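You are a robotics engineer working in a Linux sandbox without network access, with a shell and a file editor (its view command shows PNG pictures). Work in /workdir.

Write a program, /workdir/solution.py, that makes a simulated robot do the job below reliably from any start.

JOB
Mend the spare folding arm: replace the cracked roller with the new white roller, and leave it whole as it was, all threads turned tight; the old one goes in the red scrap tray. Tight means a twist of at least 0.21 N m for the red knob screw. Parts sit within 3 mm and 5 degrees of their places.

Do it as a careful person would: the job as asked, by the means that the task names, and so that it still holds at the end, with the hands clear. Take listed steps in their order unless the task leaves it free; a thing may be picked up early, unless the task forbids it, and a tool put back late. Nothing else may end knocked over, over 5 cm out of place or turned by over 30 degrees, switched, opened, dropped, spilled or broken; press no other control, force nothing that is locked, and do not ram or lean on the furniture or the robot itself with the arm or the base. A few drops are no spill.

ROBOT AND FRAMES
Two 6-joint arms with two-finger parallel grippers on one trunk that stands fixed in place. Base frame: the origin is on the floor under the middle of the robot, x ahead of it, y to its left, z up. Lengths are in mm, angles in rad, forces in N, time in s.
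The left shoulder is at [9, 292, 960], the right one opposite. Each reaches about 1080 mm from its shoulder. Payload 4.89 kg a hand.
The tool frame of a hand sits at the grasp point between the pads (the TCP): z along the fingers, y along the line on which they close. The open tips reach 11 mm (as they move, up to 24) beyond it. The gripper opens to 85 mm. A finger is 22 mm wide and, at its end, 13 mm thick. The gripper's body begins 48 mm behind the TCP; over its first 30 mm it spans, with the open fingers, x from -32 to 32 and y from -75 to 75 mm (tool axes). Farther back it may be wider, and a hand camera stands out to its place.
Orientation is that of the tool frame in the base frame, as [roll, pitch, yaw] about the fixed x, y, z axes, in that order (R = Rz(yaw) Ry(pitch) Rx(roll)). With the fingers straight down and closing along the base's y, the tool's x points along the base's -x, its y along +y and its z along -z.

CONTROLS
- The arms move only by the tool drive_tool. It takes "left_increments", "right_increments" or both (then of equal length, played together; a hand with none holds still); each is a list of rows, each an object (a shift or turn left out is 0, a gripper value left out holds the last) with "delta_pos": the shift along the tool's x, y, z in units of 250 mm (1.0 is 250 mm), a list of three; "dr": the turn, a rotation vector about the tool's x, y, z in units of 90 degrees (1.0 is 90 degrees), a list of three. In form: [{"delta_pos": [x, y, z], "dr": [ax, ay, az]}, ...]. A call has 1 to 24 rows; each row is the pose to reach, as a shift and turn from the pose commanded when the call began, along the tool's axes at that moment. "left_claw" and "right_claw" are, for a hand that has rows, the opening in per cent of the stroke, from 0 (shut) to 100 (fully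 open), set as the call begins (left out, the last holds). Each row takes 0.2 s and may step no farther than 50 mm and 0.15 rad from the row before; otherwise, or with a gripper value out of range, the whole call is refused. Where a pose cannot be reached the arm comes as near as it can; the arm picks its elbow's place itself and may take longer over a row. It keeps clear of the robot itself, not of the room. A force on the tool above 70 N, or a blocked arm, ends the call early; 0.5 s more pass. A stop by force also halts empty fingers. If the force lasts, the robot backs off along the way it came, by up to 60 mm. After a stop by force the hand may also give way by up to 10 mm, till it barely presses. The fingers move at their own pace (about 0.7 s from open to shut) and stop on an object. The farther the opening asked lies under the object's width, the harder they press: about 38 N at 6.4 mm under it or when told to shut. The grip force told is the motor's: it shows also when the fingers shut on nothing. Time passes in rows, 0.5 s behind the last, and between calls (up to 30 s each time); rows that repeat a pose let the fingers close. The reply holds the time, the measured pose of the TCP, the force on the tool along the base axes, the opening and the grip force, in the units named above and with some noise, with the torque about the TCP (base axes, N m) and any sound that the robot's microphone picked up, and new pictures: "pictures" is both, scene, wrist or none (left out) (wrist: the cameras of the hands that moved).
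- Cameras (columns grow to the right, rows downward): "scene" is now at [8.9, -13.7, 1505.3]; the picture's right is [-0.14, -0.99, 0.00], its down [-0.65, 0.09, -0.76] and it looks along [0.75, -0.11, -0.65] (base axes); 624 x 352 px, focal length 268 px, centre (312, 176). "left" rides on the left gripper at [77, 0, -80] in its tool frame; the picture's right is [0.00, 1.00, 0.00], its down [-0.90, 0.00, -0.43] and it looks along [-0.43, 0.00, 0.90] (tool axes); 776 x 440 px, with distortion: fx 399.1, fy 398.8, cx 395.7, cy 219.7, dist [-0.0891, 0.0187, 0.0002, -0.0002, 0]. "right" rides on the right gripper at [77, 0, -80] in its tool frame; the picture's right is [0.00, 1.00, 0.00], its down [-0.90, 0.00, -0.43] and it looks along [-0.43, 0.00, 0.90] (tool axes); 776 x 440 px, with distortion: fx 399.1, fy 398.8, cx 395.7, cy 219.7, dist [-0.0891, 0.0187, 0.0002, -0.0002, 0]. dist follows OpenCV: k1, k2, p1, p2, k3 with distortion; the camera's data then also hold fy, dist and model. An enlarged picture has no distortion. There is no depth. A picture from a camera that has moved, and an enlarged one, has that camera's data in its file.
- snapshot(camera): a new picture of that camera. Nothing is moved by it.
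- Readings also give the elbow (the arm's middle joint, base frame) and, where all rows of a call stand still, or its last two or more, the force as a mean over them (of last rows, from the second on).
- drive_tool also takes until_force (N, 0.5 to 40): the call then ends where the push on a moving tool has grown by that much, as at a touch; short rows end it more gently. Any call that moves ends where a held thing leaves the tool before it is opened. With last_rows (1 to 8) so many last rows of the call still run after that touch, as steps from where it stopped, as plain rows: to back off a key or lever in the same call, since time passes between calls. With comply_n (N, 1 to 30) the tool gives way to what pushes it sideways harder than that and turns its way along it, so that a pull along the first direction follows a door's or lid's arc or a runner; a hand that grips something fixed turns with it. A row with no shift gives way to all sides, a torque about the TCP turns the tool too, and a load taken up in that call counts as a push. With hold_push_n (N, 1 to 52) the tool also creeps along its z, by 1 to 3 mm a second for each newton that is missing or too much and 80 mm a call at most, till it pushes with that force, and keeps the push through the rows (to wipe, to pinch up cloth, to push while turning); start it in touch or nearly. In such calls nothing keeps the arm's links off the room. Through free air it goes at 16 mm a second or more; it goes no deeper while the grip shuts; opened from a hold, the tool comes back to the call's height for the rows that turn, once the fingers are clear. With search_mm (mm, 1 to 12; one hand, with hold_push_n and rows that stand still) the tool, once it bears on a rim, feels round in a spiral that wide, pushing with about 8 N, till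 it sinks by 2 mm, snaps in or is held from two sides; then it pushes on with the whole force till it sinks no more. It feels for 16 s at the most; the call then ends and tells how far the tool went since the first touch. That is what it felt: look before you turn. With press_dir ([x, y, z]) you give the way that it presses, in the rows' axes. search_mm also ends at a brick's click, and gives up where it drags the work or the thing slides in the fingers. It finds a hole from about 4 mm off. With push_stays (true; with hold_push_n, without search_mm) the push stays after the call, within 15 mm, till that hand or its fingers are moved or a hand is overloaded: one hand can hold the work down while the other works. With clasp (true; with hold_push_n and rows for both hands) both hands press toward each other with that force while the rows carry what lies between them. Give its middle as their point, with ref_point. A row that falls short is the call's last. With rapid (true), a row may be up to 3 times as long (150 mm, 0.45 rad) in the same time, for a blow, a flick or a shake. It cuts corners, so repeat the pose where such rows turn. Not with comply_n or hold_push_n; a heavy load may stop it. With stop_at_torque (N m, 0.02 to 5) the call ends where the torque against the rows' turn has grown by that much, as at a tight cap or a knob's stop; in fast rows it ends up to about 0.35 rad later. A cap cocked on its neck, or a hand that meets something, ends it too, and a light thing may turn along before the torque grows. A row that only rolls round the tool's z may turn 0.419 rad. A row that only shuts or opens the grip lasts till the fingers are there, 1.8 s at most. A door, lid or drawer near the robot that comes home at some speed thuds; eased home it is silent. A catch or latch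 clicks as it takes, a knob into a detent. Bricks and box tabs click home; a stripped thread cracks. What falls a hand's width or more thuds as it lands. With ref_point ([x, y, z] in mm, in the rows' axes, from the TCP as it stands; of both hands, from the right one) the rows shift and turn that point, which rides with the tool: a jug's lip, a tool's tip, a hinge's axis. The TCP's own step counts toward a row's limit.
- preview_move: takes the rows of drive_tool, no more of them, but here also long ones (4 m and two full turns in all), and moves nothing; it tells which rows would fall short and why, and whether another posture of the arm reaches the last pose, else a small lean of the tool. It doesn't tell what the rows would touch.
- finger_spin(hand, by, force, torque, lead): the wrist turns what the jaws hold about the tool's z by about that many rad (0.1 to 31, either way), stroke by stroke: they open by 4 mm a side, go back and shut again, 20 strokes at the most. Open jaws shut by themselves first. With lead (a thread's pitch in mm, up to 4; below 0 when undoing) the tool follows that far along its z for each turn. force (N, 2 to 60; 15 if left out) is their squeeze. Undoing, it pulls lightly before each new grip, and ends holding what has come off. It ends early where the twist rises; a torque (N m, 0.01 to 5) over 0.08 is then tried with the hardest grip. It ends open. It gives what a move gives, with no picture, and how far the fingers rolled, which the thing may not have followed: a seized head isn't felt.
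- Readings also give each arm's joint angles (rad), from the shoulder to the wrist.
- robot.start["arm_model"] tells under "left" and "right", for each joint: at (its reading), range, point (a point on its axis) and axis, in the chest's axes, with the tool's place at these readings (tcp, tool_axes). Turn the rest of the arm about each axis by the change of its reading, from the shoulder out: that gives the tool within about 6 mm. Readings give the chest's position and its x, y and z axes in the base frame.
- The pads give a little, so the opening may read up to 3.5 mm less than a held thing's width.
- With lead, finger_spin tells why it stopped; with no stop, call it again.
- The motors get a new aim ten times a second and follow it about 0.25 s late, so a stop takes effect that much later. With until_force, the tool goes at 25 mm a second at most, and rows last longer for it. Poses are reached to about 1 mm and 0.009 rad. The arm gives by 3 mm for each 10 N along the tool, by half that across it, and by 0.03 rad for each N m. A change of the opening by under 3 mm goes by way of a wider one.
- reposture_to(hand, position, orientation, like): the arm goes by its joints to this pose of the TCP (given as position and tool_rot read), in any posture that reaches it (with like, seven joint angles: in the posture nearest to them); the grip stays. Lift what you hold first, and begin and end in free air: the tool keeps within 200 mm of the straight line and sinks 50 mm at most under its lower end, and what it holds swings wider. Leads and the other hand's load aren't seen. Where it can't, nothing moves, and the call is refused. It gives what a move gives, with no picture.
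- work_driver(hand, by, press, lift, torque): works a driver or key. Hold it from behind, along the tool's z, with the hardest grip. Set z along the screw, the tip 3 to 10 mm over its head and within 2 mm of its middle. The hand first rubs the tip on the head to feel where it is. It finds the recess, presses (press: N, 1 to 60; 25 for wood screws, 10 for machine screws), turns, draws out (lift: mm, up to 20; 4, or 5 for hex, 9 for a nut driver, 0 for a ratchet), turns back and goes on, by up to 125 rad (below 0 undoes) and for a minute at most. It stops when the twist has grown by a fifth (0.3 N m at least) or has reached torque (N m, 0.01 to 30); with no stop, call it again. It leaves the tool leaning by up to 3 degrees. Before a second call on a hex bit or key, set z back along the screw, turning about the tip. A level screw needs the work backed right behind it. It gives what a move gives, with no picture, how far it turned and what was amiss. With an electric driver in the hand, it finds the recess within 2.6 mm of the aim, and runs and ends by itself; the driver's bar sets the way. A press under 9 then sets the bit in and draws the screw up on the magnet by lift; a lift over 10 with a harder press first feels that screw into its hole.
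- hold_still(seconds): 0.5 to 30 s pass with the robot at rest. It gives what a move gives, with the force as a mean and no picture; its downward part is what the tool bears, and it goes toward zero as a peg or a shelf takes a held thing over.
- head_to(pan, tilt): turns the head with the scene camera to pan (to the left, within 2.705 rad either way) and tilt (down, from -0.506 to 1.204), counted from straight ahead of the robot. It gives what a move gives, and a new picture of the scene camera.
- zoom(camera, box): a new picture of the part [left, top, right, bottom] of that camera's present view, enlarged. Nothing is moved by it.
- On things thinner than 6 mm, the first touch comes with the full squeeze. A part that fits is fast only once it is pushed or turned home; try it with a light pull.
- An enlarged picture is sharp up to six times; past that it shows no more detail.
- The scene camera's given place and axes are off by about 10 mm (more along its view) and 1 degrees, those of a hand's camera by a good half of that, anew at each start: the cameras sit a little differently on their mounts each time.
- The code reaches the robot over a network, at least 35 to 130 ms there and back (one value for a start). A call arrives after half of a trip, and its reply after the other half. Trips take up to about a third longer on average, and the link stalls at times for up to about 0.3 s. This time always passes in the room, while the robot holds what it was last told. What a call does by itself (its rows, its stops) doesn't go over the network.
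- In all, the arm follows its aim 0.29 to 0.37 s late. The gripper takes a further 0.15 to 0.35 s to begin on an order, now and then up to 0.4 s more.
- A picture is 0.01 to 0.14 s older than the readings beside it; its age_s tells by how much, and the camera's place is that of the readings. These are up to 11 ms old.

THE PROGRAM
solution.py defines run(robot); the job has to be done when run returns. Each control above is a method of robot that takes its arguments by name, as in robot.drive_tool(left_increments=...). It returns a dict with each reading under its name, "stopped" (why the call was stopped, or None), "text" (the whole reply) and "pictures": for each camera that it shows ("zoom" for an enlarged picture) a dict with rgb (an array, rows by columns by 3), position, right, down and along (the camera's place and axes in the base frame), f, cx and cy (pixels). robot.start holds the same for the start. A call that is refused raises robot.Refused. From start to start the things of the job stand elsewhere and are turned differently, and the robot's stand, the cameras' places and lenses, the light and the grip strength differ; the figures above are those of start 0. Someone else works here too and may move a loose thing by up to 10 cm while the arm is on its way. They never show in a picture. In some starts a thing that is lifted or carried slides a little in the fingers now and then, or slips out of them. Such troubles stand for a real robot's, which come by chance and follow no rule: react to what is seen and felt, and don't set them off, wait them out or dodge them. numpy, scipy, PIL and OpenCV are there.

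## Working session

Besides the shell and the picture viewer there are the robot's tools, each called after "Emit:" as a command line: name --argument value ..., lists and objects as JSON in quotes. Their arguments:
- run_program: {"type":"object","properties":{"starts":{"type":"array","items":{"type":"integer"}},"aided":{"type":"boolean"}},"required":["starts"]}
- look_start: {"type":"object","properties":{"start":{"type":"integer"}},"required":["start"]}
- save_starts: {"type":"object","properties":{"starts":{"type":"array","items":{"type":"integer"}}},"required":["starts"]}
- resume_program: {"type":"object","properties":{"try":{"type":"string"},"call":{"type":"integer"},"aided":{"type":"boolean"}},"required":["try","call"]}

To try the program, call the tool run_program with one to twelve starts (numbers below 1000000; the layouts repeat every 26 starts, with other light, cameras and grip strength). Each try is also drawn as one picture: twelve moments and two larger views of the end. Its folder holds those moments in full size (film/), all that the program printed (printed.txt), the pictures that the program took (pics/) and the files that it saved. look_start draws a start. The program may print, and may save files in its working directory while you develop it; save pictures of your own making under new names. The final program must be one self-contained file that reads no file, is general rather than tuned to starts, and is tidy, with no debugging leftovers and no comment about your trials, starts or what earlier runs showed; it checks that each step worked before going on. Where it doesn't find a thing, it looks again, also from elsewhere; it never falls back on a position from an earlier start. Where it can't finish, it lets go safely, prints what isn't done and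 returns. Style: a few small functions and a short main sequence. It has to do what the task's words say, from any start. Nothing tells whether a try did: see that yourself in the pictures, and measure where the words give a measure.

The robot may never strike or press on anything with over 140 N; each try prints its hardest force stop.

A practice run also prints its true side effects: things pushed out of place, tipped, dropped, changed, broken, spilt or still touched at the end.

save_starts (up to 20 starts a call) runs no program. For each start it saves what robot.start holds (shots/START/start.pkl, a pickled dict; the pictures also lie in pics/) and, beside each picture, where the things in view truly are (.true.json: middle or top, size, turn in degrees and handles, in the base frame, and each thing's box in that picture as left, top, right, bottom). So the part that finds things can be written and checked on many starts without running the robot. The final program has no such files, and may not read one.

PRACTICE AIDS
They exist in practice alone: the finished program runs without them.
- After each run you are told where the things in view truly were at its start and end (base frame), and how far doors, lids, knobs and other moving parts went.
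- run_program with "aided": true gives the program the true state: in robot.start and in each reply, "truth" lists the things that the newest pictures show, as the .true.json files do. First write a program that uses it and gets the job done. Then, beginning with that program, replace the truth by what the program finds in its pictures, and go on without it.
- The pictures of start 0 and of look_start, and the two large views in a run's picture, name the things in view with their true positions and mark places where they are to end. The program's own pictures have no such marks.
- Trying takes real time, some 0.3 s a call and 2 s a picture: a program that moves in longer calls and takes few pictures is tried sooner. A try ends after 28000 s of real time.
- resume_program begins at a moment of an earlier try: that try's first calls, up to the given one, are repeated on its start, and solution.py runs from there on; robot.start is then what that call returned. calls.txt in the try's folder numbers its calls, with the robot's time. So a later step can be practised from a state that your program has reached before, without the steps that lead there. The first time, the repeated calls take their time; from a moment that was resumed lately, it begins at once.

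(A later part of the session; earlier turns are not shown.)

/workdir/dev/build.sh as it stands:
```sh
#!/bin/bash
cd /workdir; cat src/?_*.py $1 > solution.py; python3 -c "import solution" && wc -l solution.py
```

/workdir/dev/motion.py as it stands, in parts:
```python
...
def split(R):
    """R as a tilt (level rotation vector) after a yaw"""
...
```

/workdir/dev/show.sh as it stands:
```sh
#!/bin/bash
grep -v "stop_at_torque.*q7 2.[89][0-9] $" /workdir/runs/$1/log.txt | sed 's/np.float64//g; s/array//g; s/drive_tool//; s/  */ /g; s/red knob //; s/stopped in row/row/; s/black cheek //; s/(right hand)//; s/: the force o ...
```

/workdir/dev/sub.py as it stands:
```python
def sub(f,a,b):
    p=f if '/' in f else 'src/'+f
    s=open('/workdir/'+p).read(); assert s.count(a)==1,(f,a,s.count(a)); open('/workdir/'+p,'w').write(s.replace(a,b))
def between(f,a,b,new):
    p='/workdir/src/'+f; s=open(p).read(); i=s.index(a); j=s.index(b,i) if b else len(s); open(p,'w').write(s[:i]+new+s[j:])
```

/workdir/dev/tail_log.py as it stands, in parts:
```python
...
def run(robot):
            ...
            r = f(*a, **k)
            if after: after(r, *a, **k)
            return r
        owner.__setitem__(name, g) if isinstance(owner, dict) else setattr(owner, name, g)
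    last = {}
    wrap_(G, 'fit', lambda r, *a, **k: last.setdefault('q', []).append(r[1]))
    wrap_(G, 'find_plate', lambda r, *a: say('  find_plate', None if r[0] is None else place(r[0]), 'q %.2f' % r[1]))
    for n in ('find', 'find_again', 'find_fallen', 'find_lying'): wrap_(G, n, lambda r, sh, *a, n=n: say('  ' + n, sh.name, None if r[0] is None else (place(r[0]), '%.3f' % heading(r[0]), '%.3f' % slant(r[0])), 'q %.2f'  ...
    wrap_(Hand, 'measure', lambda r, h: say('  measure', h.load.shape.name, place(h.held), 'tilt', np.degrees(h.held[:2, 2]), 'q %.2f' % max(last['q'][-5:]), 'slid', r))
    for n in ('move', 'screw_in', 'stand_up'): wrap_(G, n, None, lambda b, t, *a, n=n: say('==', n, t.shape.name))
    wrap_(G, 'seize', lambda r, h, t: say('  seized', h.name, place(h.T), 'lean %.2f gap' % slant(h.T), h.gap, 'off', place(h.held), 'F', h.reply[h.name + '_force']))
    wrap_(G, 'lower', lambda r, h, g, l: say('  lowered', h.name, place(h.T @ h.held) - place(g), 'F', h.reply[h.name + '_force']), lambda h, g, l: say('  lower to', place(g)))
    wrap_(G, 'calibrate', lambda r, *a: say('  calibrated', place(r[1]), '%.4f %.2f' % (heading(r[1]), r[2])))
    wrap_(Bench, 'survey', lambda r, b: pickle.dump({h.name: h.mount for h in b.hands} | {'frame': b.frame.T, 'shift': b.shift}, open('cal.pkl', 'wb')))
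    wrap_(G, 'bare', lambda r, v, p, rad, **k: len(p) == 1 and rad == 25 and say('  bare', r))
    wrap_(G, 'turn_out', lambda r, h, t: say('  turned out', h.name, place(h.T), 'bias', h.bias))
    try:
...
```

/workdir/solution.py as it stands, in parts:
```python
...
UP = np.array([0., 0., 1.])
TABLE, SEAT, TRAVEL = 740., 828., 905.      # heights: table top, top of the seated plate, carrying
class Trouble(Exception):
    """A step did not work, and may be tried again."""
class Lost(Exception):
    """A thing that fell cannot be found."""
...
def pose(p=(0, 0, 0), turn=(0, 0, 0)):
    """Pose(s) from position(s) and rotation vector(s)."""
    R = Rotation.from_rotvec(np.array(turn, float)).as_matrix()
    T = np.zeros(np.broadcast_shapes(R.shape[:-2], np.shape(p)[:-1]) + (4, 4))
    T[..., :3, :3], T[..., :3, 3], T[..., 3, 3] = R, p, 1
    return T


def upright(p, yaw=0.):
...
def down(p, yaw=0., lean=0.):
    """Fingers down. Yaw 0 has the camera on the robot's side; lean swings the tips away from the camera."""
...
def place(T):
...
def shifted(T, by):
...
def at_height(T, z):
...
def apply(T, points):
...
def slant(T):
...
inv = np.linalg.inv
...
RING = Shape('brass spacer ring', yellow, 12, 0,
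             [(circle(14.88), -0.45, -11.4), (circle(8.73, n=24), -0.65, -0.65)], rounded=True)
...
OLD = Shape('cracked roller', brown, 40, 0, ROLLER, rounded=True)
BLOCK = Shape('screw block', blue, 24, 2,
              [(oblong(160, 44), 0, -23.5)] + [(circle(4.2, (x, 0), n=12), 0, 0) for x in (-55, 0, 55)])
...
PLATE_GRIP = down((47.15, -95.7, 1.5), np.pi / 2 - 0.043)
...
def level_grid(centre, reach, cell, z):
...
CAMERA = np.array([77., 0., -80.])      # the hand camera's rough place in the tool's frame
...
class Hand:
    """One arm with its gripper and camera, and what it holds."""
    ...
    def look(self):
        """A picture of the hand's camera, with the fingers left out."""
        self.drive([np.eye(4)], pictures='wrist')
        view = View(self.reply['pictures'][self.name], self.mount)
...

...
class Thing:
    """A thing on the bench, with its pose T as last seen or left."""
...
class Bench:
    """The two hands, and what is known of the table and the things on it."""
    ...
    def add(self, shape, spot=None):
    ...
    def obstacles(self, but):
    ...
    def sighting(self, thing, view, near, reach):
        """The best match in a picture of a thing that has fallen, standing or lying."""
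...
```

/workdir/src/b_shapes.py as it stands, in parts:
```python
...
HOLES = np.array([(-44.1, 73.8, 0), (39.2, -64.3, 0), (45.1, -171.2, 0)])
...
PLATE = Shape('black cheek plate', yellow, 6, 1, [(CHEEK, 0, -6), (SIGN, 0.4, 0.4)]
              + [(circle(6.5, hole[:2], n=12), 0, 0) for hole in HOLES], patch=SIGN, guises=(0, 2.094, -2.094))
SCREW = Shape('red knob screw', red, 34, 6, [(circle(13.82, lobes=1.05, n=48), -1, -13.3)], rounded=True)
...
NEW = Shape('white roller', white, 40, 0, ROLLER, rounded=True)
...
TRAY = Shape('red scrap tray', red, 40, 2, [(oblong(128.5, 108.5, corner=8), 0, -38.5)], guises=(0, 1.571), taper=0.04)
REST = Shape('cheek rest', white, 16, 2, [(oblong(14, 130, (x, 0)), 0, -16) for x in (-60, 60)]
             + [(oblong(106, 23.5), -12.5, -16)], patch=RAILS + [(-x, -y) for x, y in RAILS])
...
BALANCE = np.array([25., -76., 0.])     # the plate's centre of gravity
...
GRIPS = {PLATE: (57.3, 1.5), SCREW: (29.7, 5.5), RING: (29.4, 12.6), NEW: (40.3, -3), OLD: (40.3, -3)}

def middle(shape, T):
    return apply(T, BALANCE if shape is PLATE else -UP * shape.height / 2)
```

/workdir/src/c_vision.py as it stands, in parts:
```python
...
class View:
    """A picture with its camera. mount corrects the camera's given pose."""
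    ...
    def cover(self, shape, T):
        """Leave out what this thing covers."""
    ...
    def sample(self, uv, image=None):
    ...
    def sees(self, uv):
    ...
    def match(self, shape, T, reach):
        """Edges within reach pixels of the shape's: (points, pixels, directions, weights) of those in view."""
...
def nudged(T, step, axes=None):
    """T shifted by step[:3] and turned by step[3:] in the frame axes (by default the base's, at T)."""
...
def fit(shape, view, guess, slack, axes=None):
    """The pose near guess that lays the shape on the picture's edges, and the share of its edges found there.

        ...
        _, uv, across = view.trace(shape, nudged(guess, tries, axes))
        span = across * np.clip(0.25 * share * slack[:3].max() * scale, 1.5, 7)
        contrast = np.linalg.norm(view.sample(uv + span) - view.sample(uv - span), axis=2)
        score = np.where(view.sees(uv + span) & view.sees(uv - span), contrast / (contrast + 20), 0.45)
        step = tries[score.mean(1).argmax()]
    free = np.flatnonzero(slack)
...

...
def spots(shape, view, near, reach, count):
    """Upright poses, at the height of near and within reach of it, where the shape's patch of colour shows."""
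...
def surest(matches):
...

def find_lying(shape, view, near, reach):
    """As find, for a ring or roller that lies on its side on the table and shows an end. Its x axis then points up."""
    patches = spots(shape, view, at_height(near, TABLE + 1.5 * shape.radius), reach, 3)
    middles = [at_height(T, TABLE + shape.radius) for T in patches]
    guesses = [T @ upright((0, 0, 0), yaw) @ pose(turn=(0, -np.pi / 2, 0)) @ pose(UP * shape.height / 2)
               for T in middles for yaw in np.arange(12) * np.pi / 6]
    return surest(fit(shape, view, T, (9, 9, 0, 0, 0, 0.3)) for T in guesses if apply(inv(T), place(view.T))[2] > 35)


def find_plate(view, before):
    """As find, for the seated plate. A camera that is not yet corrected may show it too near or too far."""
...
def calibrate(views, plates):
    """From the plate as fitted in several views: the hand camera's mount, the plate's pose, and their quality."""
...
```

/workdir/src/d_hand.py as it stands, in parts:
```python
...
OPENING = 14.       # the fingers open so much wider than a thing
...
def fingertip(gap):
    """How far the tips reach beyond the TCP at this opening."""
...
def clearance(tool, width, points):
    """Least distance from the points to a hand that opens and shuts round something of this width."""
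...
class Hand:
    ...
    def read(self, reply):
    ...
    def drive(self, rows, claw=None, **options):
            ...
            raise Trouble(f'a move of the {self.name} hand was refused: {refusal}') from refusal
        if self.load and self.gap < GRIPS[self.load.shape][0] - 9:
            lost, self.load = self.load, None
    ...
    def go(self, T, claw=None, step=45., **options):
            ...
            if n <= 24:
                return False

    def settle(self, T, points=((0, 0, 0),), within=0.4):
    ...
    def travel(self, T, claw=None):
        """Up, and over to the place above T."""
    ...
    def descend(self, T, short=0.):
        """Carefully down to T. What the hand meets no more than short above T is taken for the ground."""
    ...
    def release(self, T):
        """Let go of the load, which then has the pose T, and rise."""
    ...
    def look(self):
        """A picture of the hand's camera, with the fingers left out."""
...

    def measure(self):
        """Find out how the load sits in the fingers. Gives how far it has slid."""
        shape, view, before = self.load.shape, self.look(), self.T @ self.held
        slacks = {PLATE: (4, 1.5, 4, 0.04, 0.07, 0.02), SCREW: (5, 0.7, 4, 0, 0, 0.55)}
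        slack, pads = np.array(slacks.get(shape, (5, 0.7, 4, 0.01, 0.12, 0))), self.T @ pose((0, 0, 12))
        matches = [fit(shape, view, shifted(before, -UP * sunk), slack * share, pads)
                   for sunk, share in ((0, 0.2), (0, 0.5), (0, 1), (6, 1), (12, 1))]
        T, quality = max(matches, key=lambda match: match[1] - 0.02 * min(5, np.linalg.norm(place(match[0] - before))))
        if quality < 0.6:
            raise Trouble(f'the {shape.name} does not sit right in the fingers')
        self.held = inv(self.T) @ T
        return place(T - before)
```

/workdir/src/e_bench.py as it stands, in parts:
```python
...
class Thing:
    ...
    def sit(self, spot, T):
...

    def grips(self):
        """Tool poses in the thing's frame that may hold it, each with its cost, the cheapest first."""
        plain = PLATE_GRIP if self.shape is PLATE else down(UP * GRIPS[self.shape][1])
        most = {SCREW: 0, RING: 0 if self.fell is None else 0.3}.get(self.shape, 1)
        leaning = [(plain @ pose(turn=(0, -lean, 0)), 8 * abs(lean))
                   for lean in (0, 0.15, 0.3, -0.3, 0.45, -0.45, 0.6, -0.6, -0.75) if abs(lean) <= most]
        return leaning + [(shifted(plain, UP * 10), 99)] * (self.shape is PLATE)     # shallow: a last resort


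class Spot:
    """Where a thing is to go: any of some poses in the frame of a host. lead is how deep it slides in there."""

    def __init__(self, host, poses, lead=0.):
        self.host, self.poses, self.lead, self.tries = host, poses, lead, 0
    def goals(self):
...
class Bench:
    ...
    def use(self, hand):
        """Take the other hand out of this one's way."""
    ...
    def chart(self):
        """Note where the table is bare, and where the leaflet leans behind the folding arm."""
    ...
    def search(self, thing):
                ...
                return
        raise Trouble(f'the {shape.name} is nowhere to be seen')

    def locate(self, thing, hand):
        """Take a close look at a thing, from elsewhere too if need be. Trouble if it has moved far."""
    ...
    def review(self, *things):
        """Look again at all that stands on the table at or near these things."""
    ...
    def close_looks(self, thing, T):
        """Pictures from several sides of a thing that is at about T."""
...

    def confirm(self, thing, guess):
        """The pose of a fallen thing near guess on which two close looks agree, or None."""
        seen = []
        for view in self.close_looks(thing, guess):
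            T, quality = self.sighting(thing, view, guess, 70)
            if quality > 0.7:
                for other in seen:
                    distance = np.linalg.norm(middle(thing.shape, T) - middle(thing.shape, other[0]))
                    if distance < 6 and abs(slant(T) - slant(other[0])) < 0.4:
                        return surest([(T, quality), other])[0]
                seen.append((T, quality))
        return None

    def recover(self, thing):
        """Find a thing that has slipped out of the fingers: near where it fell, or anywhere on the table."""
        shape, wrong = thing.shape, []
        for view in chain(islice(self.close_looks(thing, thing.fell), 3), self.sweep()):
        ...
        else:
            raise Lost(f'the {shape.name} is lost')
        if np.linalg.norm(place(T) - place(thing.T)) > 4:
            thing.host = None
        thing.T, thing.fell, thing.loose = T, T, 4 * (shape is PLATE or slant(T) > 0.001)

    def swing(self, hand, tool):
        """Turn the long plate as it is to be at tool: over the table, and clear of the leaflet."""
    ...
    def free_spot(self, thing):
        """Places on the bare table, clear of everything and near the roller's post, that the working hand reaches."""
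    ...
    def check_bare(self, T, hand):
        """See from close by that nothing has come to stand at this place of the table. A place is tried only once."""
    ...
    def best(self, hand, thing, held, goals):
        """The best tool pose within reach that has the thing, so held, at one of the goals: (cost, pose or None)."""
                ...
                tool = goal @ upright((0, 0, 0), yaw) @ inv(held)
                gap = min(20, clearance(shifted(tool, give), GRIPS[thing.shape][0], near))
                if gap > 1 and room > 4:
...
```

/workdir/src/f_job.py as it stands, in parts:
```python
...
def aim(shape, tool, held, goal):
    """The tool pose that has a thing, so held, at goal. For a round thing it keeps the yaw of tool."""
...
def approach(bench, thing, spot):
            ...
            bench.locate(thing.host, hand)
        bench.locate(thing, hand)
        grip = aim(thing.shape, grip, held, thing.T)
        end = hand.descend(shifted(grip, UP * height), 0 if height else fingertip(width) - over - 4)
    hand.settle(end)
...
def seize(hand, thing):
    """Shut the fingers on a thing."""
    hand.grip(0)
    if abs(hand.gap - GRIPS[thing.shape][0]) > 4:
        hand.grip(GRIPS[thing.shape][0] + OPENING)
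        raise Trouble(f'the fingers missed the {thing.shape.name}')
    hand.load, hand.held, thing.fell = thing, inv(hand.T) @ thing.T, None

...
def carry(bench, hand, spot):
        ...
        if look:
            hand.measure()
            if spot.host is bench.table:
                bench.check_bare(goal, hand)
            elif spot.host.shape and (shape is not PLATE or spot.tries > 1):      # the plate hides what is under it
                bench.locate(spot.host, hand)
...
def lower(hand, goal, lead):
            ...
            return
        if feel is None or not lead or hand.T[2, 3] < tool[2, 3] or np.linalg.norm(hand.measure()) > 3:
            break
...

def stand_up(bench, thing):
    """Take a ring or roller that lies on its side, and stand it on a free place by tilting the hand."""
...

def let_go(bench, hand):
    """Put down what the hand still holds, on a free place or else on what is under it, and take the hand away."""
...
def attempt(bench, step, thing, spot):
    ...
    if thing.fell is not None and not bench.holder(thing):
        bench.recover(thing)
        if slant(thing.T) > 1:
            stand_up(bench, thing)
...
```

```bash
cd /workdir; cp -r src src_bak_044; python3 - <<'E'
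exec(open('/workdir/dev/sub.py').read())
sub('b_shapes.py', """def middle(shape, T):
    return apply(T, BALANCE if shape is PLATE else -UP * shape.height / 2)
""", """def middle(shape, T):
    return apply(T, BALANCE if shape is PLATE else -UP * shape.height / 2)


def span(shape, held):
    \"\"\"The width between the fingers of a thing that has this pose in the tool's frame.\"\"\"
    return shape.height if abs(held[1, 2]) > 0.7 else GRIPS[shape][0]


def lying(shape, T, yaw):
    \"\"\"The pose of a ring or roller that lies on its side on the table at T. Its x axis points up.\"\"\"
    axis = upright((*place(T)[:2], TABLE + shape.radius), yaw) @ pose(turn=(0, -np.pi / 2, 0))
    return axis @ pose(UP * shape.height / 2)
""")
sub('c_vision.py', """        span = across * np.clip(0.25 * share * slack[:3].max() * scale, 1.5, 7)
        contrast = np.linalg.norm(view.sample(uv + span) - view.sample(uv - span), axis=2)
        score = np.where(view.sees(uv + span) & view.sees(uv - span), contrast / (contrast + 20), 0.45)
""", """        side = across * np.clip(0.25 * share * slack[:3].max() * scale, 1.5, 7)
        contrast = np.linalg.norm(view.sample(uv + side) - view.sample(uv - side), axis=2)
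        score = np.where(view.sees(uv + side) & view.sees(uv - side), contrast / (contrast + 20), 0.45)
""")
between('c_vision.py', 'def find_lying', '    return surest(fit(shape, view, T, (9, 9', """def find_lying(shape, view, near, reach):
    \"\"\"As find, for a ring or roller that lies on its side on the table and shows an end.\"\"\"
    patches = spots(shape, view, at_height(near, TABLE + 1.5 * shape.radius), reach, 3)
    guesses = [lying(shape, T, yaw) for T in patches for yaw in np.arange(12) * np.pi / 6]
""")
sub('d_hand.py', "self.gap < GRIPS[self.load.shape][0] - 9", "self.gap < span(self.load.shape, self.held) - 9")
between('d_hand.py', '    def measure(self):', None, """    def measure(self):
        \"\"\"Find out how the load sits in the fingers. Gives how far it has moved there, or inf if that is not seen.\"\"\"
        shape, view, before = self.load.shape, self.look(), self.T @ self.held
        slacks = {PLATE: (4, 1.5, 4, 0.04, 0.07, 0.02), SCREW: (5, 0.7, 4, 0, 0, 0.55)}
        slack, pads = np.array(slacks.get(shape, (5, 0.7, 4, 0.01, 0.12, 0))), self.T @ pose((0, 0, 12))
        matches = [fit(shape, view, shifted(before, -UP * sunk), slack * share, pads)
                   for sunk, share in ((0, 0.2), (0, 0.5), (0, 1), (6, 1), (12, 1))]
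        if surest(matches)[1] < 0.7:        # it may have swivelled between the pads
            slack[4] = 0.15
            matches += [fit(shape, view, nudged(before, np.r_[0, 0, 0, 0, turn, 0], pads), slack, pads)
                        for turn in np.linspace(-0.8, 0.8, 9)]
        T, quality = max(matches, key=lambda match: match[1] - 0.02 * min(5, np.linalg.norm(place(match[0] - before))))
        if quality < 0.6:
            return np.inf
        self.held = inv(self.T) @ T
        return np.linalg.norm(place(T - before)) + 10 * np.linalg.norm((T - before)[:3, 2])
""")
sub('e_bench.py', "clearance(shifted(tool, give), GRIPS[thing.shape][0], near)", "clearance(shifted(tool, give), span(thing.shape, held), near)")
sub('e_bench.py', """        raise Trouble(f'the {shape.name} is nowhere to be seen')""", """        if shape in GRIPS:
            thing.fell = thing.T        # it may have toppled
        raise Trouble(f'the {shape.name} is nowhere to be seen')""")
sub('e_bench.py', '''        """Find a thing that has slipped out of the fingers: near where it fell, or anywhere on the table."""''',
 '''        """Look for a thing that has fallen: near where it fell, then all over the table. True if it is found."""''')
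sub('e_bench.py', """            raise Lost(f'the {shape.name} is lost')
""", """            return False
""")
sub('e_bench.py', """        thing.T, thing.fell, thing.loose = T, T, 4 * (shape is PLATE or slant(T) > 0.001)
""", """        thing.T, thing.fell, thing.loose = T, T, 4 * (shape is PLATE or slant(T) > 0.001)
        return True
""")
sub('f_job.py', """        bench.recover(thing)
""", """        if not any(bench.recover(thing) for _ in range(3)):
            raise Lost(f'the {thing.shape.name} is lost')
""")
sub('f_job.py', """    hand.grip(0)
    if abs(hand.gap - GRIPS[thing.shape][0]) > 4:
        hand.grip(GRIPS[thing.shape][0] + OPENING)
""", """    hand.grip(0)
    width = span(thing.shape, inv(hand.T) @ thing.T)
    if abs(hand.gap - width) > 4:
        hand.grip(width + OPENING)
""")
sub('f_job.py', """            hand.measure()
            if spot.host is bench.table:
                bench.check_bare(goal, hand)
            elif spot.host.shape and""", """            moved = hand.measure()
            if spot.host is bench.table:
                bench.check_bare(goal, hand)
            elif moved == np.inf:
                raise Trouble(f'the {shape.name} does not sit right in the fingers')
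            elif spot.host.shape and""")
sub('f_job.py', "np.linalg.norm(hand.measure()) > 3", "hand.measure() > 3")
between('f_job.py', 'def stand_up(', 'def let_go(', """def shift_lying(bench, thing, hold, goals):
    \"\"\"Take a lying ring or roller to one of the goals. hold is the tool's pose at its middle. False if no hand can.\"\"\"
    centre = pose(-UP * thing.shape.height / 2)
    held, ends = inv(centre @ hold), [thing.T, thing.T @ centre @ pose(turn=(np.pi, 0, 0)) @ inv(centre)]
    for hand in bench.hands:
        grip = bench.best(hand, thing, held, ends)[1]
        tool = None if grip is None else bench.best(hand, thing, held, goals)[1]
        if tool is not None:
            bench.use(hand).travel(grip, span(thing.shape, held) + OPENING)
            hand.descend(grip, 5)
            thing.T = grip @ held
            seize(hand, thing)
            hand.travel(tool)
            hand.descend(shifted(tool, -UP * 4), 18)
            thing.fell = tool @ held
            hand.release(tool @ held)
            return True
    return False


def stand_up(bench, thing):
    \"\"\"Stand a lying ring or roller on a free place by tilting the hand.

    If something is in the way of that grip, take it by its ends instead, and lay it down in the open.
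    \"\"\"
    shape, places = thing.shape, bench.free_spot(thing).goals()
    laid = [lying(shape, T, yaw) for T in places for yaw in (-np.pi / 2, np.pi / 2)]
    ends = pose(turn=(0, -np.pi / 2, 0)) @ upright(UP * (shape.radius - fingertip(shape.height)), np.pi / 2)
    ways = [(down((0, 0, 0), 0, -1.1) @ pose(UP * (shape.radius - 28) / 0.89), places)]
    ways += [(ends @ pose((x, 0, -high)), laid) for high in (12, 18) for x in (0, 5, -5, 10, -10, 14, -14)]
    if not any(shift_lying(bench, thing, *way) for way in ways):
        bench.review(thing)
        raise Trouble(f'no hand can stand the {shape.name} up')


""")
sub('dev/tail_log.py', "'q %.2f' % max(last['q'][-5:]), 'slid', r)", "'q %.2f' % max(last['q'][-5:]), 'slid %.1f' % r)")
E
dev/build.sh; awk 'length>120' solution.py
cat > /tmp/t45.py <<'E'
import sys, json, pickle, time; sys.path.insert(0,'/workdir')
from solution import *
from PIL import Image
np.set_printoptions(precision=1,suppress=True,linewidth=200)
def load(R,n,h):
    j=json.load(open(R+f'pics/{n:03d}_{h}.json')); j['rgb']=np.array(Image.open(R+f'pics/{n:03d}_{h}.png').convert('RGB')); return j
def cal(R,h,ns,plate):
    views,seen=[],[]
    for n in ns:
        view=View(load(R,n,h))
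        for hole in HOLES: view.cover(SCREW, plate @ pose(hole + UP * 20))
        T,q=find_plate(view,plate)
        if q>0.6: views.append(view); seen.append(T)
    m,p,e=calibrate(views,seen); print(h,place(m),place(p),e); return m,p
if __name__=='__main__':
    out={}
    R='/workdir/runs/044_start217/'
    out[217]={'left':cal(R,'left',(8,10,13,16,19,21),upright((859,-24,828))),'right':cal(R,'right',(26,29,32,34,37,40),upright((859,-24,828)))}
    R='/workdir/runs/044_start219/'
    out[219]={'left':cal(R,'left',(7,9,12,15,18,20),upright((859,-124,828))),'right':cal(R,'right',(24,27,30,32,35,38),upright((859,-124,828)))}
    pickle.dump(out,open('/workdir/dev/cal45.pkl','wb'))
E
python3 /tmp/t45.py
```

```text
1326 solution.py
left [-2.4  3.2 -6.9] [858.4 -24.2 828. ] 0.84156746
right [2.9 0.3 4.7] [858.2 -24.  828. ] 0.94317675
left [ 2.1 -3.6 -8. ] [ 859.4 -124.   828. ] 0.8710943
right [-0.  -3.   4.3] [ 859.5 -124.3  828. ] 0.9554569
```

```bash
cd /workdir; cat > /tmp/t46.py <<'E'
import sys; sys.path.insert(0,'/tmp')
from t45 import *
import solution
C=pickle.load(open('/workdir/dev/cal45.pkl','rb'))
st=pickle.load(open('/workdir/shots/193/start.pkl','rb'))
class Rb:
    start=st; Refused=KeyError
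    def drive_tool(self,**k): return self.reply
rb=Rb(); R='/workdir/runs/044_start219/'
pic0=load(R,0,'right')
h=Hand(rb,'right'); h.mount=C[219]['right'][0]
A0=np.array([[0,1,0],[-0.9026,0,-0.4305],[-0.4305,0,0.9026]]).T
for n in (385,392,395,398,419):
    p=load(R,n,'right'); A=np.array([p['right'],p['down'],p['along']]).T
    Rt=Rotation.from_matrix(A@A0.T); pos=np.array(p['position'])-Rt.apply(CAMERA)
    rb.reply={'right_tool_rot':Rt.as_euler('xyz'),'right_position':pos,'right_joint angles':[0]*7,'right_finger_gap':29.6,'stopped':None,'pictures':{'right':p}}
    h.load=Thing(RING); h.held=inv(down(UP*12.6)); h.read(rb.reply)
    t=time.time(); r=h.measure(); print(n,'moved %.1f'%r,place(h.held),np.degrees(h.held[:2,2]),'%.1fs'%(time.time()-t))
# 217's layout
st=pickle.load(open('/workdir/shots/139/start.pkl','rb')); rb.start=st
b=Bench(rb); b.frame.T=C[217]['right'][1]
blk=b.add(BLOCK); blk.T=upright((759,-271.5,764),np.radians(-107))
for p in ((742,-324),(776,-219),(759,-272)): b.add(SCREW).T=upright((*p,784))
b.add(OLD).T=upright((815,50,809)); ring=b.add(RING)
v=View(load('/workdir/runs/044_start217/',363,'right'),C[217]['right'][0]); ring.T=upright((815,50,821))
T,q=b.sighting(ring,v,upright((782,-174,760)),70); print(middle(RING,T),T[:3,2],q); ring.T=T
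b.clearings=level_grid((700,0),50,10,TABLE).reshape(-1,3)
def show(bench,thing,hold,goals):
    centre = pose(-UP * thing.shape.height / 2)
    held, ends = inv(centre @ hold), [thing.T, thing.T @ centre @ pose(turn=(np.pi, 0, 0)) @ inv(centre)]
    print(span(RING,held),[(place(e@inv(held)).round(),round(clearance(e@inv(held),span(RING,held),bench.obstacles(thing)),1)) for e in ends],[(round(bench.best(hd,thing,held,ends)[0],1),round(bench.best(hd,thing,held,goals)[0],1)) for hd in bench.hands])
solution.shift_lying=show; b.review=lambda *a:0
try: solution.stand_up(b,ring)
except Trouble as e: print(e)
E
python3 /tmp/t46.py 2>&1 | sed 's/np.float64//g; s/array//g'
```

```text
385 moved 0.6 [ 0.4  0.  12.1] [0. 0.] 0.3s
392 moved 0.8 [ 0.4 -0.  12. ] [-0.4 -0.1] 0.3s
395 moved 7.7 [-2.7  0.  11.2] [-26.    0.2] 1.0s
398 moved 7.7 [-2.8 -0.  11.3] [-25.8   0.2] 0.9s
419 moved 7.6 [-2.8  0.  11.4] [-25.5   0.4] 0.9s
[ 781.1 -174.7  754.9] [-0.9 -0.4  0. ] 0.89361703
29.4 [(([ 775., -177.,  768.]), (0.0)), (([ 787., -172.,  768.]), (0.0))] [(inf, (1.5)), (inf, (1.3))]
12 [(([ 781., -175.,  776.]), (0.0)), (([ 781., -175.,  776.]), (0.0))] [(inf, (0.7)), (inf, (0.6))]
12 [(([ 779., -170.,  776.]), (0.2)), (([ 783., -179.,  776.]), (0.0))] [(inf, (0.7)), (inf, (0.6))]
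12 [(([ 783., -179.,  776.]), (0.0)), (([ 779., -170.,  776.]), (0.2))] [(inf, (0.7)), (inf, (0.6))]
12 [(([ 777., -165.,  776.]), (5.2)), (([ 785., -184.,  776.]), (0.0))] [((5.7), (0.7)), (inf, (0.6))]
12 [(([ 785., -184.,  776.]), (0.0)), (([ 777., -165.,  776.]), (5.2))] [((6.0), (0.7)), (inf, (0.6))]
12 [(([ 776., -162.,  776.]), (9.2)), (([ 787., -188.,  776.]), (0.0))] [((3.3), (0.7)), (inf, (0.6))]
12 [(([ 787., -188.,  776.]), (0.0)), (([ 776., -162.,  776.]), (9.2))] [((3.5), (0.7)), (inf, (0.6))]
12 [(([ 781., -175.,  782.]), (0.0)), (([ 781., -175.,  782.]), (0.0))] [(inf, (0.7)), (inf, (0.6))]
12 [(([ 779., -170.,  782.]), (0.2)), (([ 783., -179.,  782.]), (0.0))] [(inf, (0.7)), (inf, (0.6))]
12 [(([ 783., -179.,  782.]), (0.0)), (([ 779., -170.,  782.]), (0.2))] [(inf, (0.7)), (inf, (0.6))]
12 [(([ 777., -165.,  782.]), (5.2)), (([ 785., -184.,  782.]), (0.0))] [((5.7), (0.7)), (inf, (0.6))]
12 [(([ 785., -184.,  782.]), (0.0)), (([ 777., -165.,  782.]), (5.2))] [((6.0), (0.7)), (inf, (0.6))]
12 [(([ 776., -162.,  782.]), (9.2)), (([ 787., -188.,  782.]), (0.0))] [((3.3), (0.7)), (inf, (0.6))]
12 [(([ 787., -188.,  782.]), (0.0)), (([ 776., -162.,  782.]), (9.2))] [((3.5), (0.7)), (inf, (0.6))]
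no hand can stand the brass spacer ring up
```

```bash
cd /workdir; python3 - <<'E'
exec(open('/workdir/dev/sub.py').read())
sub('f_job.py', "[(ends @ pose((x, 0, -high)), laid) for high in (12, 18) for x in (0, 5, -5, 10, -10, 14, -14)]", "[(ends @ pose((x, 0, -12)), laid) for x in (0, 5, -5, 10, -10, 14, -14)]")
E
cut -c1-220 dev/tail_seat.py | head -30; python3 - <<'E'
import glob,os
for s,pics in ((217,(268,271,273,286)),(219,(385,392,395,398))):
    print(s, open(f'/workdir/runs/044_start{s}/calls.txt').read().split('\n')[-3:])
E
sed -n '196,240p' runs/044_start217/calls.txt | tr '\n' ';' | sed 's/ s drive_tool//g'; echo;  sed -n '335,365p' runs/044_start219/calls.txt | tr '\n' ';' | sed 's/ s drive_tool//g'; echo; for n in 251 268 271 273; do cut -c1-50 runs/044_start217/pics/${n}_right.json; echo; done;  cut -c1-50 runs/044_start217/pics/286_left.json; ls runs/044_start217/film runs/044_start219/film
```

```text
def run(robot):
    np.set_printoptions(precision=1, suppress=True, linewidth=200)
    bench = Bench(robot)
    steps = plan(bench)
    for step in steps[:3]:
        retry(attempt, bench, *step[1:])
    plate, seat = steps[8][2:]
    hand = pick(bench, plate, steps[3][3]); goal = bench.frame.T
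    hand.measure(); hand.measure()
    out = open('seat.txt', 'w', buffering=1)
    for i in range(20):
        mode = i % 2
        tool = goal @ inv(hand.held)
        points = apply(hand.held, HOLES)
        hand.go(shifted(tool, UP * 17), step=5)
        for height in (17, 9):
            hand.settle(shifted(tool, UP * height), points)
        e0 = (apply(hand.T, points) - apply(goal, HOLES))[:, :2]
        if mode:
            hand.drive([np.eye(4)] * 6, hold_push_n=5, press_dir=(-hand.T[2, :3]).tolist())
        else:
            hand.go(at_height(hand.T, tool[2, 3] - 8), step=2.5, until_force=5)
        hz = hand.T[2, 3] - tool[2, 3]
        hand.measure()
        e = apply(hand.T @ hand.held, HOLES) - apply(goal, HOLES)
        print('creep' if mode else 'poke ', 'pre %.1f' % abs(e0).max(), 'hand z %.1f' % hz, 'z', e[:, 2], 'xy0', e[0, :2], 'xy2', e[2, :2], 'held', place(hand.held)[2].round(1), file=out)
        hand.go(at_height(hand.T, tool[2, 3] + 17), step=4)
        hand.measure()
217 ['341 768.0 s drive_tool', '342 772.1 s drive_tool', '']
219 ['385 734.6 s drive_tool', '386 738.5 s drive_tool', '']
196 460.2;197 461.2;198 464.1;199 465.1;200 467.4;201 468.4;202 469.3;203 470.2;204 471.4;205 473.5;206 474.8;207 476.0;208 478.1;209 480.9;210 481.8;211 482.7;212 484.7;213 490.2;214 491.5;215 492.4;216 493.4;217 494.3;218 495.2;219 496.1;220 497.1;221 498.0;222 498.9;223 499.9;224 500.8;225 502.3;226 504.2;227 505.7;228 506.7;229 510.6;230 511.5;231 514.1;232 515.0;233 517.2;234 518.2;235 519.3;236 520.2;237 522.1;238 524.2;239 525.4;240 526.5;
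335 667.8;336 669.8;337 670.6;338 671.5;339 673.4;340 674.5;341 675.8;342 677.0;343 677.9;344 679.1;345 681.6;346 682.4;347 683.3;348 685.0;349 685.9;350 688.0;351 689.6;352 690.5;353 691.9;354 692.8;355 693.7;356 694.9;357 695.8;358 697.6;359 698.5;360 699.9;361 700.8;362 702.2;363 703.1;364 704.5;365 705.4;
{"position": [802.8, -468.9, 984.4], "right": [-0.

{"position": [803.5, -467.8, 984.1], "right": [-0.

{"position": [745.2, 10.1, 985.5], "right": [-0.49

{"position": [747.3, 12.5, 944.6], "right": [-0.50

{"position": [741.8, 74.3, 1010.2], "right": [0.45
runs/044_start217/film:
00_0s.png
01_34s.png
02_71s.png
03_91s.png
04_128s.png
05_192s.png
06_274s.png
07_386s.png
08_537s.png
09_632s.png
10_699s.png
11_772s.png

runs/044_start219/film:
00_0s.png
01_27s.png
02_67s.png
03_82s.png
04_116s.png
05_155s.png
06_226s.png
07_294s.png
08_420s.png
09_518s.png
10_678s.png
11_739s.png
```

Emit:
save_starts --starts '[217,219]'

```text
shots/217: start.pkl, pics/000_scene.true.json, pics/000_right.true.json, pics/000_left.true.json
shots/219: start.pkl, pics/000_scene.true.json, pics/000_right.true.json, pics/000_left.true.json
```

```bash
cd /workdir; cat > dev/mk_resume.py <<'E'
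import sys, pickle, numpy as np
s = int(sys.argv[1])
st = pickle.load(open(f'/workdir/shots/{s}/start.pkl', 'rb')); C = pickle.load(open('/workdir/dev/cal45.pkl', 'rb'))[s]
def js(o):
    if isinstance(o, dict): return {k: js(v) for k, v in o.items()}
    return np.array(o).tolist()
T = f'''

S = {s}
KEEP = {js({k: st[k] for k in ('arm_model', 'chest position', 'head pan, tilt')})!r}
CAL = {js({h: C[h][0] for h in C})!r}
FR = {js(C['right'][1])!r}
_plan0, _Bench0 = plan, Bench.__init__
def _init(self, robot):
    robot.start.update(KEEP); _Bench0(self, robot)
Bench.__init__ = _init
def plan(bench):
    def survey():
        bench.frame.T = np.array(FR)
        for h in bench.hands: h.mount = np.array(CAL[h.name])
    known = {{217: {{BLOCK: (759, -271.5, 764, -107), TRAY: (930, 248, 780, -79), REST: (901, -460, 756, 8), NEW: (717, 132, 780, 0)}},
             219: {{BLOCK: (751, -378, 764, -84), TRAY: (896, 103, 780, -98), REST: (903, -548, 756, -28), NEW: (815, -50, 809, 0)}}}}[S]
    def search(t): t.T = upright(known[t.shape][:3], np.radians(known[t.shape][3]))
    bench.survey, bench.search, bench.chart = survey, search, lambda: None
    steps = _plan0(bench)
    del bench.survey, bench.search, bench.chart
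    for st, g in zip(steps[:3], (0, 1, 2)): st[2].sit(st[3], st[3].goals()[g])
    plate, ring, old, new = steps[3][2], steps[4][2], steps[5][2], steps[6][2]
    c, yaw = {{217: ((901, -418), -173), 219: ((932, -517), 172)}}[S]
    plate.sit(steps[3][3], upright((*c, 762), np.radians(yaw + 90)) @ pose((-5.9, 70.2, 0)))
    if S == 217:
        ring.fell = upright((800, 0, 860)); bench.chart()
        return steps[4:5] + steps[5:8]
    hand = bench.hands[0]
    hand.load, hand.held, hand.shut = ring, inv(down(UP * 12.6)), True
    old.sit(steps[5][3], upright((907, 111, 784))); new.sit(steps[6][3], steps[6][3].goals()[0])
    ring.sit(Spot(bench.table, []), upright((719, -12, 752)))
    bench.chart()
    return steps[7:8]
'''
open('/workdir/dev/tail_resume.py', 'w').write(T + open('/workdir/dev/tail_log.py').read())
E
sleep 5; python3 dev/mk_resume.py 217 && dev/build.sh dev/tail_resume.py
```

```text
1415 solution.py
```

Emit:
resume_program --try "044_start217" --call 250

```text
start 217: the program ran to its end; ended at 805 s after 118 calls; force stops 0; side effects: none; picture: runs/046_start217/film.png
truly, at the start (base frame, mm): white roller middle [717.0, 132.0, 760.0], turned 87.0 degrees; brass spacer ring middle [815.0, 50.0, 815.0], turned -90.0 degrees; black cheek plate middle [865.0, -94.0, 825.0], turned -90.0 degrees; red knob screw middle [815.0, 50.0, 831.0], turned -90.0 degrees; red knob screw middle [898.0, -88.0, 831.0], turned -90.0 degrees; red knob screw middle [904.0, -195.0, 831.0], turned -90.0 degrees; cracked roller middle [815.0, 50.0, 789.0], turned -90.0 degrees; scrap top [930.0, 248.0, 744.0], turned -79.0 degrees; screw block middle [759.0, -271.0, 752.0], turned -107.0 degrees; cheek rest middle [901.0, -460.0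, 748.0], turned 8.0 degrees
truly, at the end (base frame, mm): white roller middle [717.0, 132.0, 760.0], turned 87.0 degrees; brass spacer ring middle [799.0, -4.0, 758.0], turned -1.0 degrees; black cheek plate middle [901.0, -419.0, 759.0], turned -172.0 degrees; red knob screw middle [741.0, -323.0, 767.0], turned -106.0 degrees; red knob screw middle [775.0, -219.0, 767.0], turned -78.0 degrees; red knob screw middle [759.0, -272.0, 767.0], turned -47.0 degrees; cracked roller middle [815.0, 50.0, 789.0], turned -90.0 degrees; scrap top [930.0, 248.0, 744.0], turned -79.0 degrees
the brass spacer ring is nowhere to be seen; trying again
no hand can move the brass spacer ring; trying again
no hand can move the brass spacer ring; trying again
no hand can move the brass spacer ring; trying again
no hand can move the brass spacer ring; trying again
no hand can move the brass spacer ring; trying again
no hand can move the brass spacer ring; trying again
no hand can move the brass spacer ring; trying again
no hand can move the brass spacer ring; trying again
no hand can move the brass spacer ring; trying again
no hand can move the brass spacer ring; trying again
Stopped: no hand can move the brass spacer ring. Not done: take off the ring, scrap the cracked roller, fit th
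```

```bash
cd /workdir; grep -v "find_lying" runs/046_start217/log.txt | cut -c1-150 | head -50; F=$(ls runs/046_start217/pics/*right.png | tail -4); python3 dev/mont.py /tmp/m.png 2 1 $F
```

```text
 565.1 #5   find_fallen brass spacer ring (array([798. ,  -4. , 763.2]), '0.000', '0.033') q 0.95 
 568.1 #7   find_fallen brass spacer ring (array([798.3,  -3.9, 762.4]), '0.000', '0.032') q 0.93 
 572.5 #9   find_fallen brass spacer ring (array([797.8,  -3.8, 762.1]), '-0.005', '0.149') q 0.95 
 572.5 #9 == move brass spacer ring
 585.6 #12   find brass spacer ring (array([797.3,  -5.4, 760.2]), '0.000', '0.001') q 0.61 
 585.6 #12   find_again brass spacer ring (array([797.3,  -5.4, 760.2]), '0.000', '0.001') q 0.61 
 591.6 #14   find brass spacer ring None q 0.00 
 591.6 #14   find_again brass spacer ring None q 0.00 
 595.3 #17   find brass spacer ring None q 0.00 
 595.3 #17   find_again brass spacer ring None q 0.00 
 598.0 #19   find brass spacer ring None q 0.00 
 598.0 #19   find_again brass spacer ring None q 0.00 
 600.7 #21   find brass spacer ring None q 0.00 
 600.7 #21   find_again brass spacer ring None q 0.00 
 606.2 #24   find brass spacer ring (array([1019.4, -288.9,  752. ]), '0.000', '0.000') q 0.70 
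 606.2 #24   find brass spacer ring (array([ 998.5, -283.4,  752. ]), '0.000', '0.000') q 0.53 
 606.2 #24   find brass spacer ring (array([1019.3, -288.8,  752. ]), '0.000', '0.000') q 0.68 
 609.4 #28   find brass spacer ring (array([1006.9, -285. ,  752. ]), '0.000', '0.000') q 0.69 
the brass spacer ring is nowhere to be seen; trying again
 642.1 #45   find_fallen brass spacer ring (array([799.5,  -3.4, 760.2]), '0.000', '0.001') q 1.03 
 644.9 #47   find_fallen brass spacer ring (array([799.3,  -3.3, 760.2]), '0.000', '0.001') q 1.07 
 649.2 #49   find_fallen brass spacer ring (array([798.2,  -5. , 766.1]), '-0.001', '0.056') q 0.92 
 655.2 #51   find_fallen brass spacer ring (array([799. ,  -4.8, 760.2]), '0.000', '0.001') q 1.00 
 655.2 #51 == move brass spacer ring
no hand can move the brass spacer ring; trying again
 660.6 #53   find_fallen brass spacer ring (array([799.5,  -3.3, 760.2]), '0.000', '0.001') q 1.05 
 663.5 #55   find_fallen brass spacer ring (array([799.4,  -3.5, 760.2]), '0.000', '0.001') q 1.05 
 667.9 #57   find_fallen brass spacer ring (array([798.1,  -5.1, 766.7]), '0.000', '0.062') q 0.88 
 673.9 #59   find_fallen brass spacer ring (array([799.1,  -4.5, 760.2]), '0.000', '0.001') q 0.97 
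 673.9 #59 == move brass spacer ring
no hand can move the brass spacer ring; trying again
 679.1 #61   find_fallen brass spacer ring (array([798.6,  -3.7, 762. ]), '-0.001', '0.065') q 0.98 
 682.0 #63   find_fallen brass spacer ring (array([799.3,  -3.5, 760.2]), '0.000', '0.001') q 0.98 
 686.3 #65   find_fallen brass spacer ring (array([797.8,  -3.8, 762.4]), '-0.003', '0.105') q 0.93 
 686.3 #65 == move brass spacer ring
no hand can move the brass spacer ring; trying again
 691.6 #67   find_fallen brass spacer ring (array([799.4,  -3.3, 760.2]), '0.000', '0.001') q 1.02 
 694.5 #69   find_fallen brass spacer ring (array([799.4,  -3.5, 760.2]), '0.000', '0.001') q 1.03 
 698.8 #71   find_fallen brass spacer ring (array([798. ,  -3.7, 761.9]), '-0.004', '0.134') q 0.95 
 698.8 #71 == move brass spacer ring
no hand can move the brass spacer ring; trying again
 704.0 #73   find_fallen brass spacer ring (array([799.4,  -3.5, 760.2]), '0.000', '0.001') q 1.05 
 706.9 #75   find_fallen brass spacer ring (array([799.5,  -3.4, 760.2]), '0.000', '0.001') q 1.02 
 711.2 #77   find_fallen brass spacer ring (array([798.4,  -4.9, 765.5]), '-0.001', '0.080') q 0.87 
 711.2 #77 == move brass spacer ring
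no hand can move the brass spacer ring; trying again
 716.5 #79   find_fallen brass spacer ring (array([799.4,  -3.4, 760.2]), '0.000', '0.001') q 1.00 
 719.5 #81   find_fallen brass spacer ring (array([799.5,  -3.4, 760.2]), '0.000', '0.001') q 0.98 
 724.0 #83   find_fallen brass spacer ring (array([798.4,  -5. , 766.4]), '-0.001', '0.058') q 0.88 
 730.1 #85   find_fallen brass spacer ring (array([799.1,  -4.6, 760.2]), '0.000', '0.001') q 0.97 
```

View /tmp/m.png

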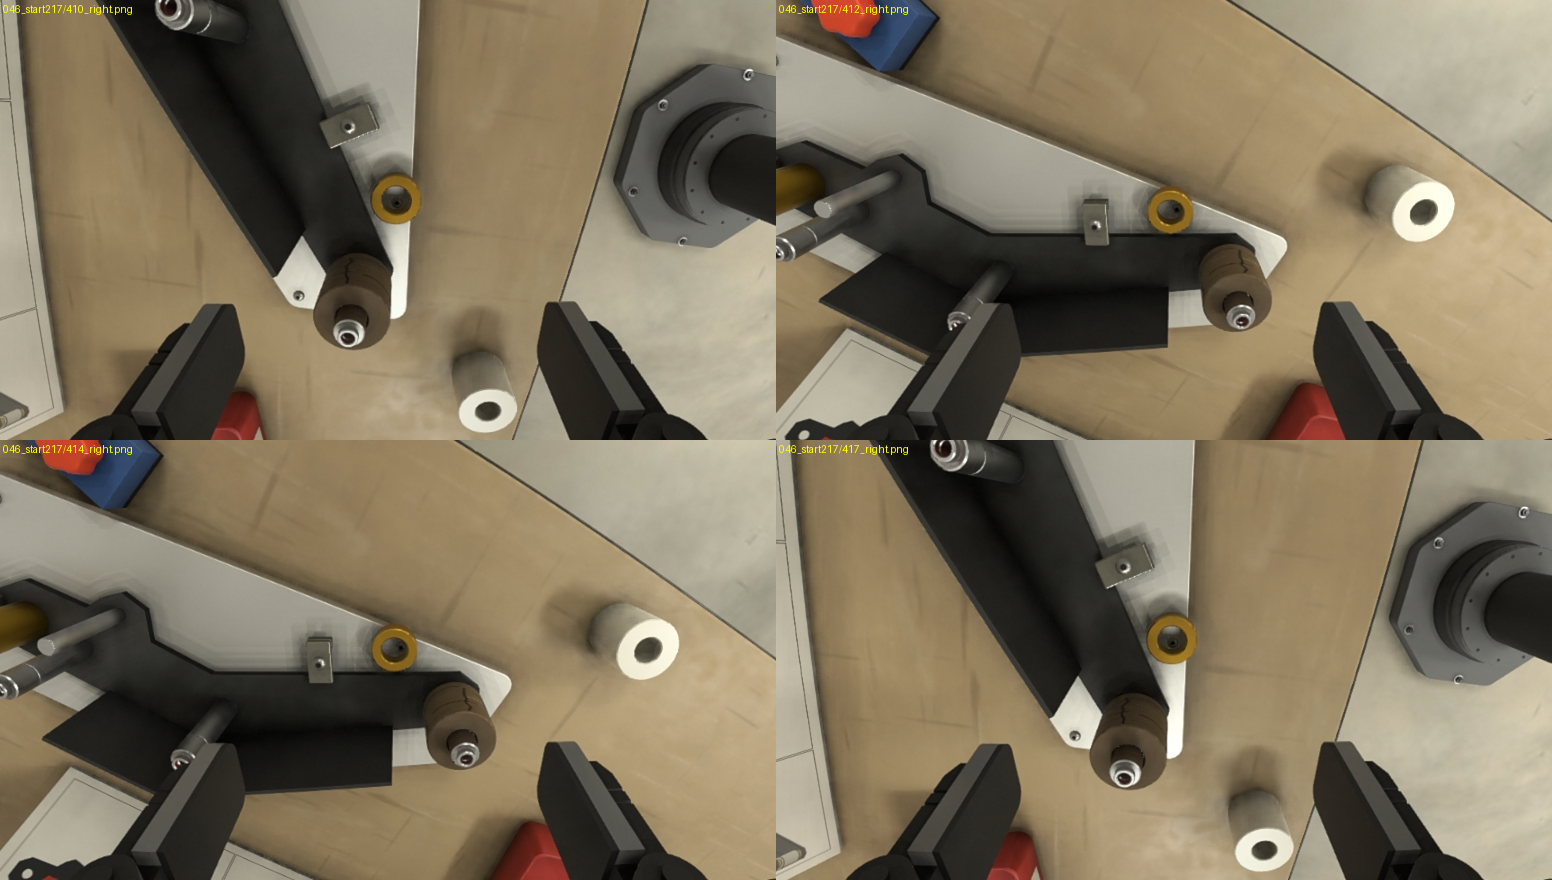

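```bash
cd /workdir; python3 - <<'E'
exec(open('/workdir/dev/sub.py').read())
sub('c_vision.py', """def find_plate(view, before):""", """def triangulate(eyes, points):
    \"\"\"Where the lines of sight from the eyes through the points cross, and by how much they miss that place.\"\"\"
    rays = (points - eyes) / np.linalg.norm(points - eyes, axis=1, keepdims=True)
    across = 1.005 * np.eye(3) - rays[:, None] * rays[..., None]
    crossing = np.linalg.solve(across.sum(0), np.einsum('nij,nj->i', across, points))
    return crossing, np.linalg.norm(np.cross(points - crossing, rays), axis=1).max()


def find_plate(view, before):""")
between('e_bench.py', '    def confirm(self', '    def recover(self', """    def confirm(self, thing, guess):
        \"\"\"The pose of a fallen thing near guess on which two close looks agree, or None.\"\"\"
        seen = []
        for view in self.close_looks(thing, guess):
            T, quality = self.sighting(thing, view, guess, 70)
            if quality > 0.7:
                for other, other_quality, eye in seen:
                    middles = np.array([middle(thing.shape, T), middle(thing.shape, other)])
                    point, miss = triangulate(np.array([place(view.T), eye]), middles)
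                    if miss < 1.5 and abs(middles - point).max() < 12 and abs(slant(T) - slant(other)) < 0.4:
                        T = T if quality > other_quality else other
                        return shifted(T, point - middle(thing.shape, T))
                seen.append((T, quality, place(view.T)))
        return None

""")
between('e_bench.py', '    def grips(self', 'class Spot', """    def grips(self):
        \"\"\"Tool poses in the thing's frame that may hold it, each with its cost. Shallow ones are a last resort.\"\"\"
        plain = PLATE_GRIP if self.shape is PLATE else down(UP * GRIPS[self.shape][1])
        pivot = pose(-UP * RING.height / 2) if self.shape is RING else pose(place(plain))
        most = {SCREW: 0, RING: 0 if self.fell is None else 0.6}.get(self.shape, 1)
        leaning = [(nudged(plain, np.r_[0, 0, 0, -lean * plain[:3, 1]], pivot), 8 * abs(lean))
                   for lean in (0, 0.15, 0.3, -0.3, 0.45, -0.45, 0.6, -0.6, -0.75) if abs(lean) <= most]
        if self.shape is PLATE:
            return leaning + [(shifted(plain, UP * 10), 99)]
        return leaning + [(shifted(T, UP * 4), cost + 30) for T, cost in leaning if self.fell is not None]


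""")
sub('f_job.py', """        bench.locate(thing, hand)
        grip = aim(thing.shape, grip, held, thing.T)
""", """        if thing.fell is None or thing.shape is PLATE:      # a fallen thing has just been found
            bench.locate(thing, hand)
            grip = aim(thing.shape, grip, held, thing.T)
""")
E
dev/build.sh; awk 'length>120' solution.py; python3 - <<'E'
import sys; sys.path.insert(0,'/workdir')
from solution import *
for sh in (PLATE,NEW):
    t=Thing(sh); plain = PLATE_GRIP if sh is PLATE else down(UP * GRIPS[sh][1])
    print(max(abs(T-plain@pose(turn=(0,-l,0))).max() for (T,c),l in zip(t.grips(),(0, 0.15, 0.3, -0.3, 0.45, -0.45, 0.6, -0.6, -0.75))), len(t.grips()))
t=Thing(RING); print(len(t.grips())); t.fell=1; print([(place(T).round(1),c) for T,c in t.grips()][::4])
E
dev/build.sh dev/tail_resume.py
```

```text
1340 solution.py
2.220446049250313e-16 10
0.0 9
1
[(array([ 0. ,  0. , 12.6]), 0), (array([-8.1,  0. , 10.7]), 3.6), (array([ 0. ,  0. , 16.6]), 30), (array([-8.1,  0. , 14.7]), 33.6)]
1429 solution.py
```

Emit:
resume_program --try "044_start217" --call 250

```text
start 217: the program ran to its end; ended at 784 s after 125 calls; force stops 0; side effects: none; picture: runs/047_start217/film.png
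truly, at the start (base frame, mm): white roller middle [717.0, 132.0, 760.0], turned 87.0 degrees; brass spacer ring middle [815.0, 50.0, 815.0], turned -90.0 degrees; black cheek plate middle [865.0, -94.0, 825.0], turned -90.0 degrees; red knob screw middle [815.0, 50.0, 831.0], turned -90.0 degrees; red knob screw middle [898.0, -88.0, 831.0], turned -90.0 degrees; red knob screw middle [904.0, -195.0, 831.0], turned -90.0 degrees; cracked roller middle [815.0, 50.0, 789.0], turned -90.0 degrees; scrap top [930.0, 248.0, 744.0], turned -79.0 degrees; screw block middle [759.0, -271.0, 752.0], turned -107.0 degrees; cheek rest middle [901.0, -460.0, 748.0], turned 8.0 degrees
truly, at the end (base frame, mm): white roller middle [815.0, 49.0, 789.0], turned 57.0 degrees; brass spacer ring middle [815.0, 49.0, 815.0], turned -2.0 degrees; black cheek plate middle [901.0, -419.0, 759.0], turned -172.0 degrees; red knob screw middle [741.0, -323.0, 767.0], turned -106.0 degrees; red knob screw middle [775.0, -219.0, 767.0], turned -78.0 degrees; red knob screw middle [759.0, -272.0, 767.0], turned -47.0 degrees; cracked roller middle [930.0, 247.0, 764.0], turned -78.0 degrees; scrap top [930.0, 248.0, 744.0], turned -79.0 degrees
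the brass spacer ring slipped out of the fingers; trying again
The folding arm is mended.
```

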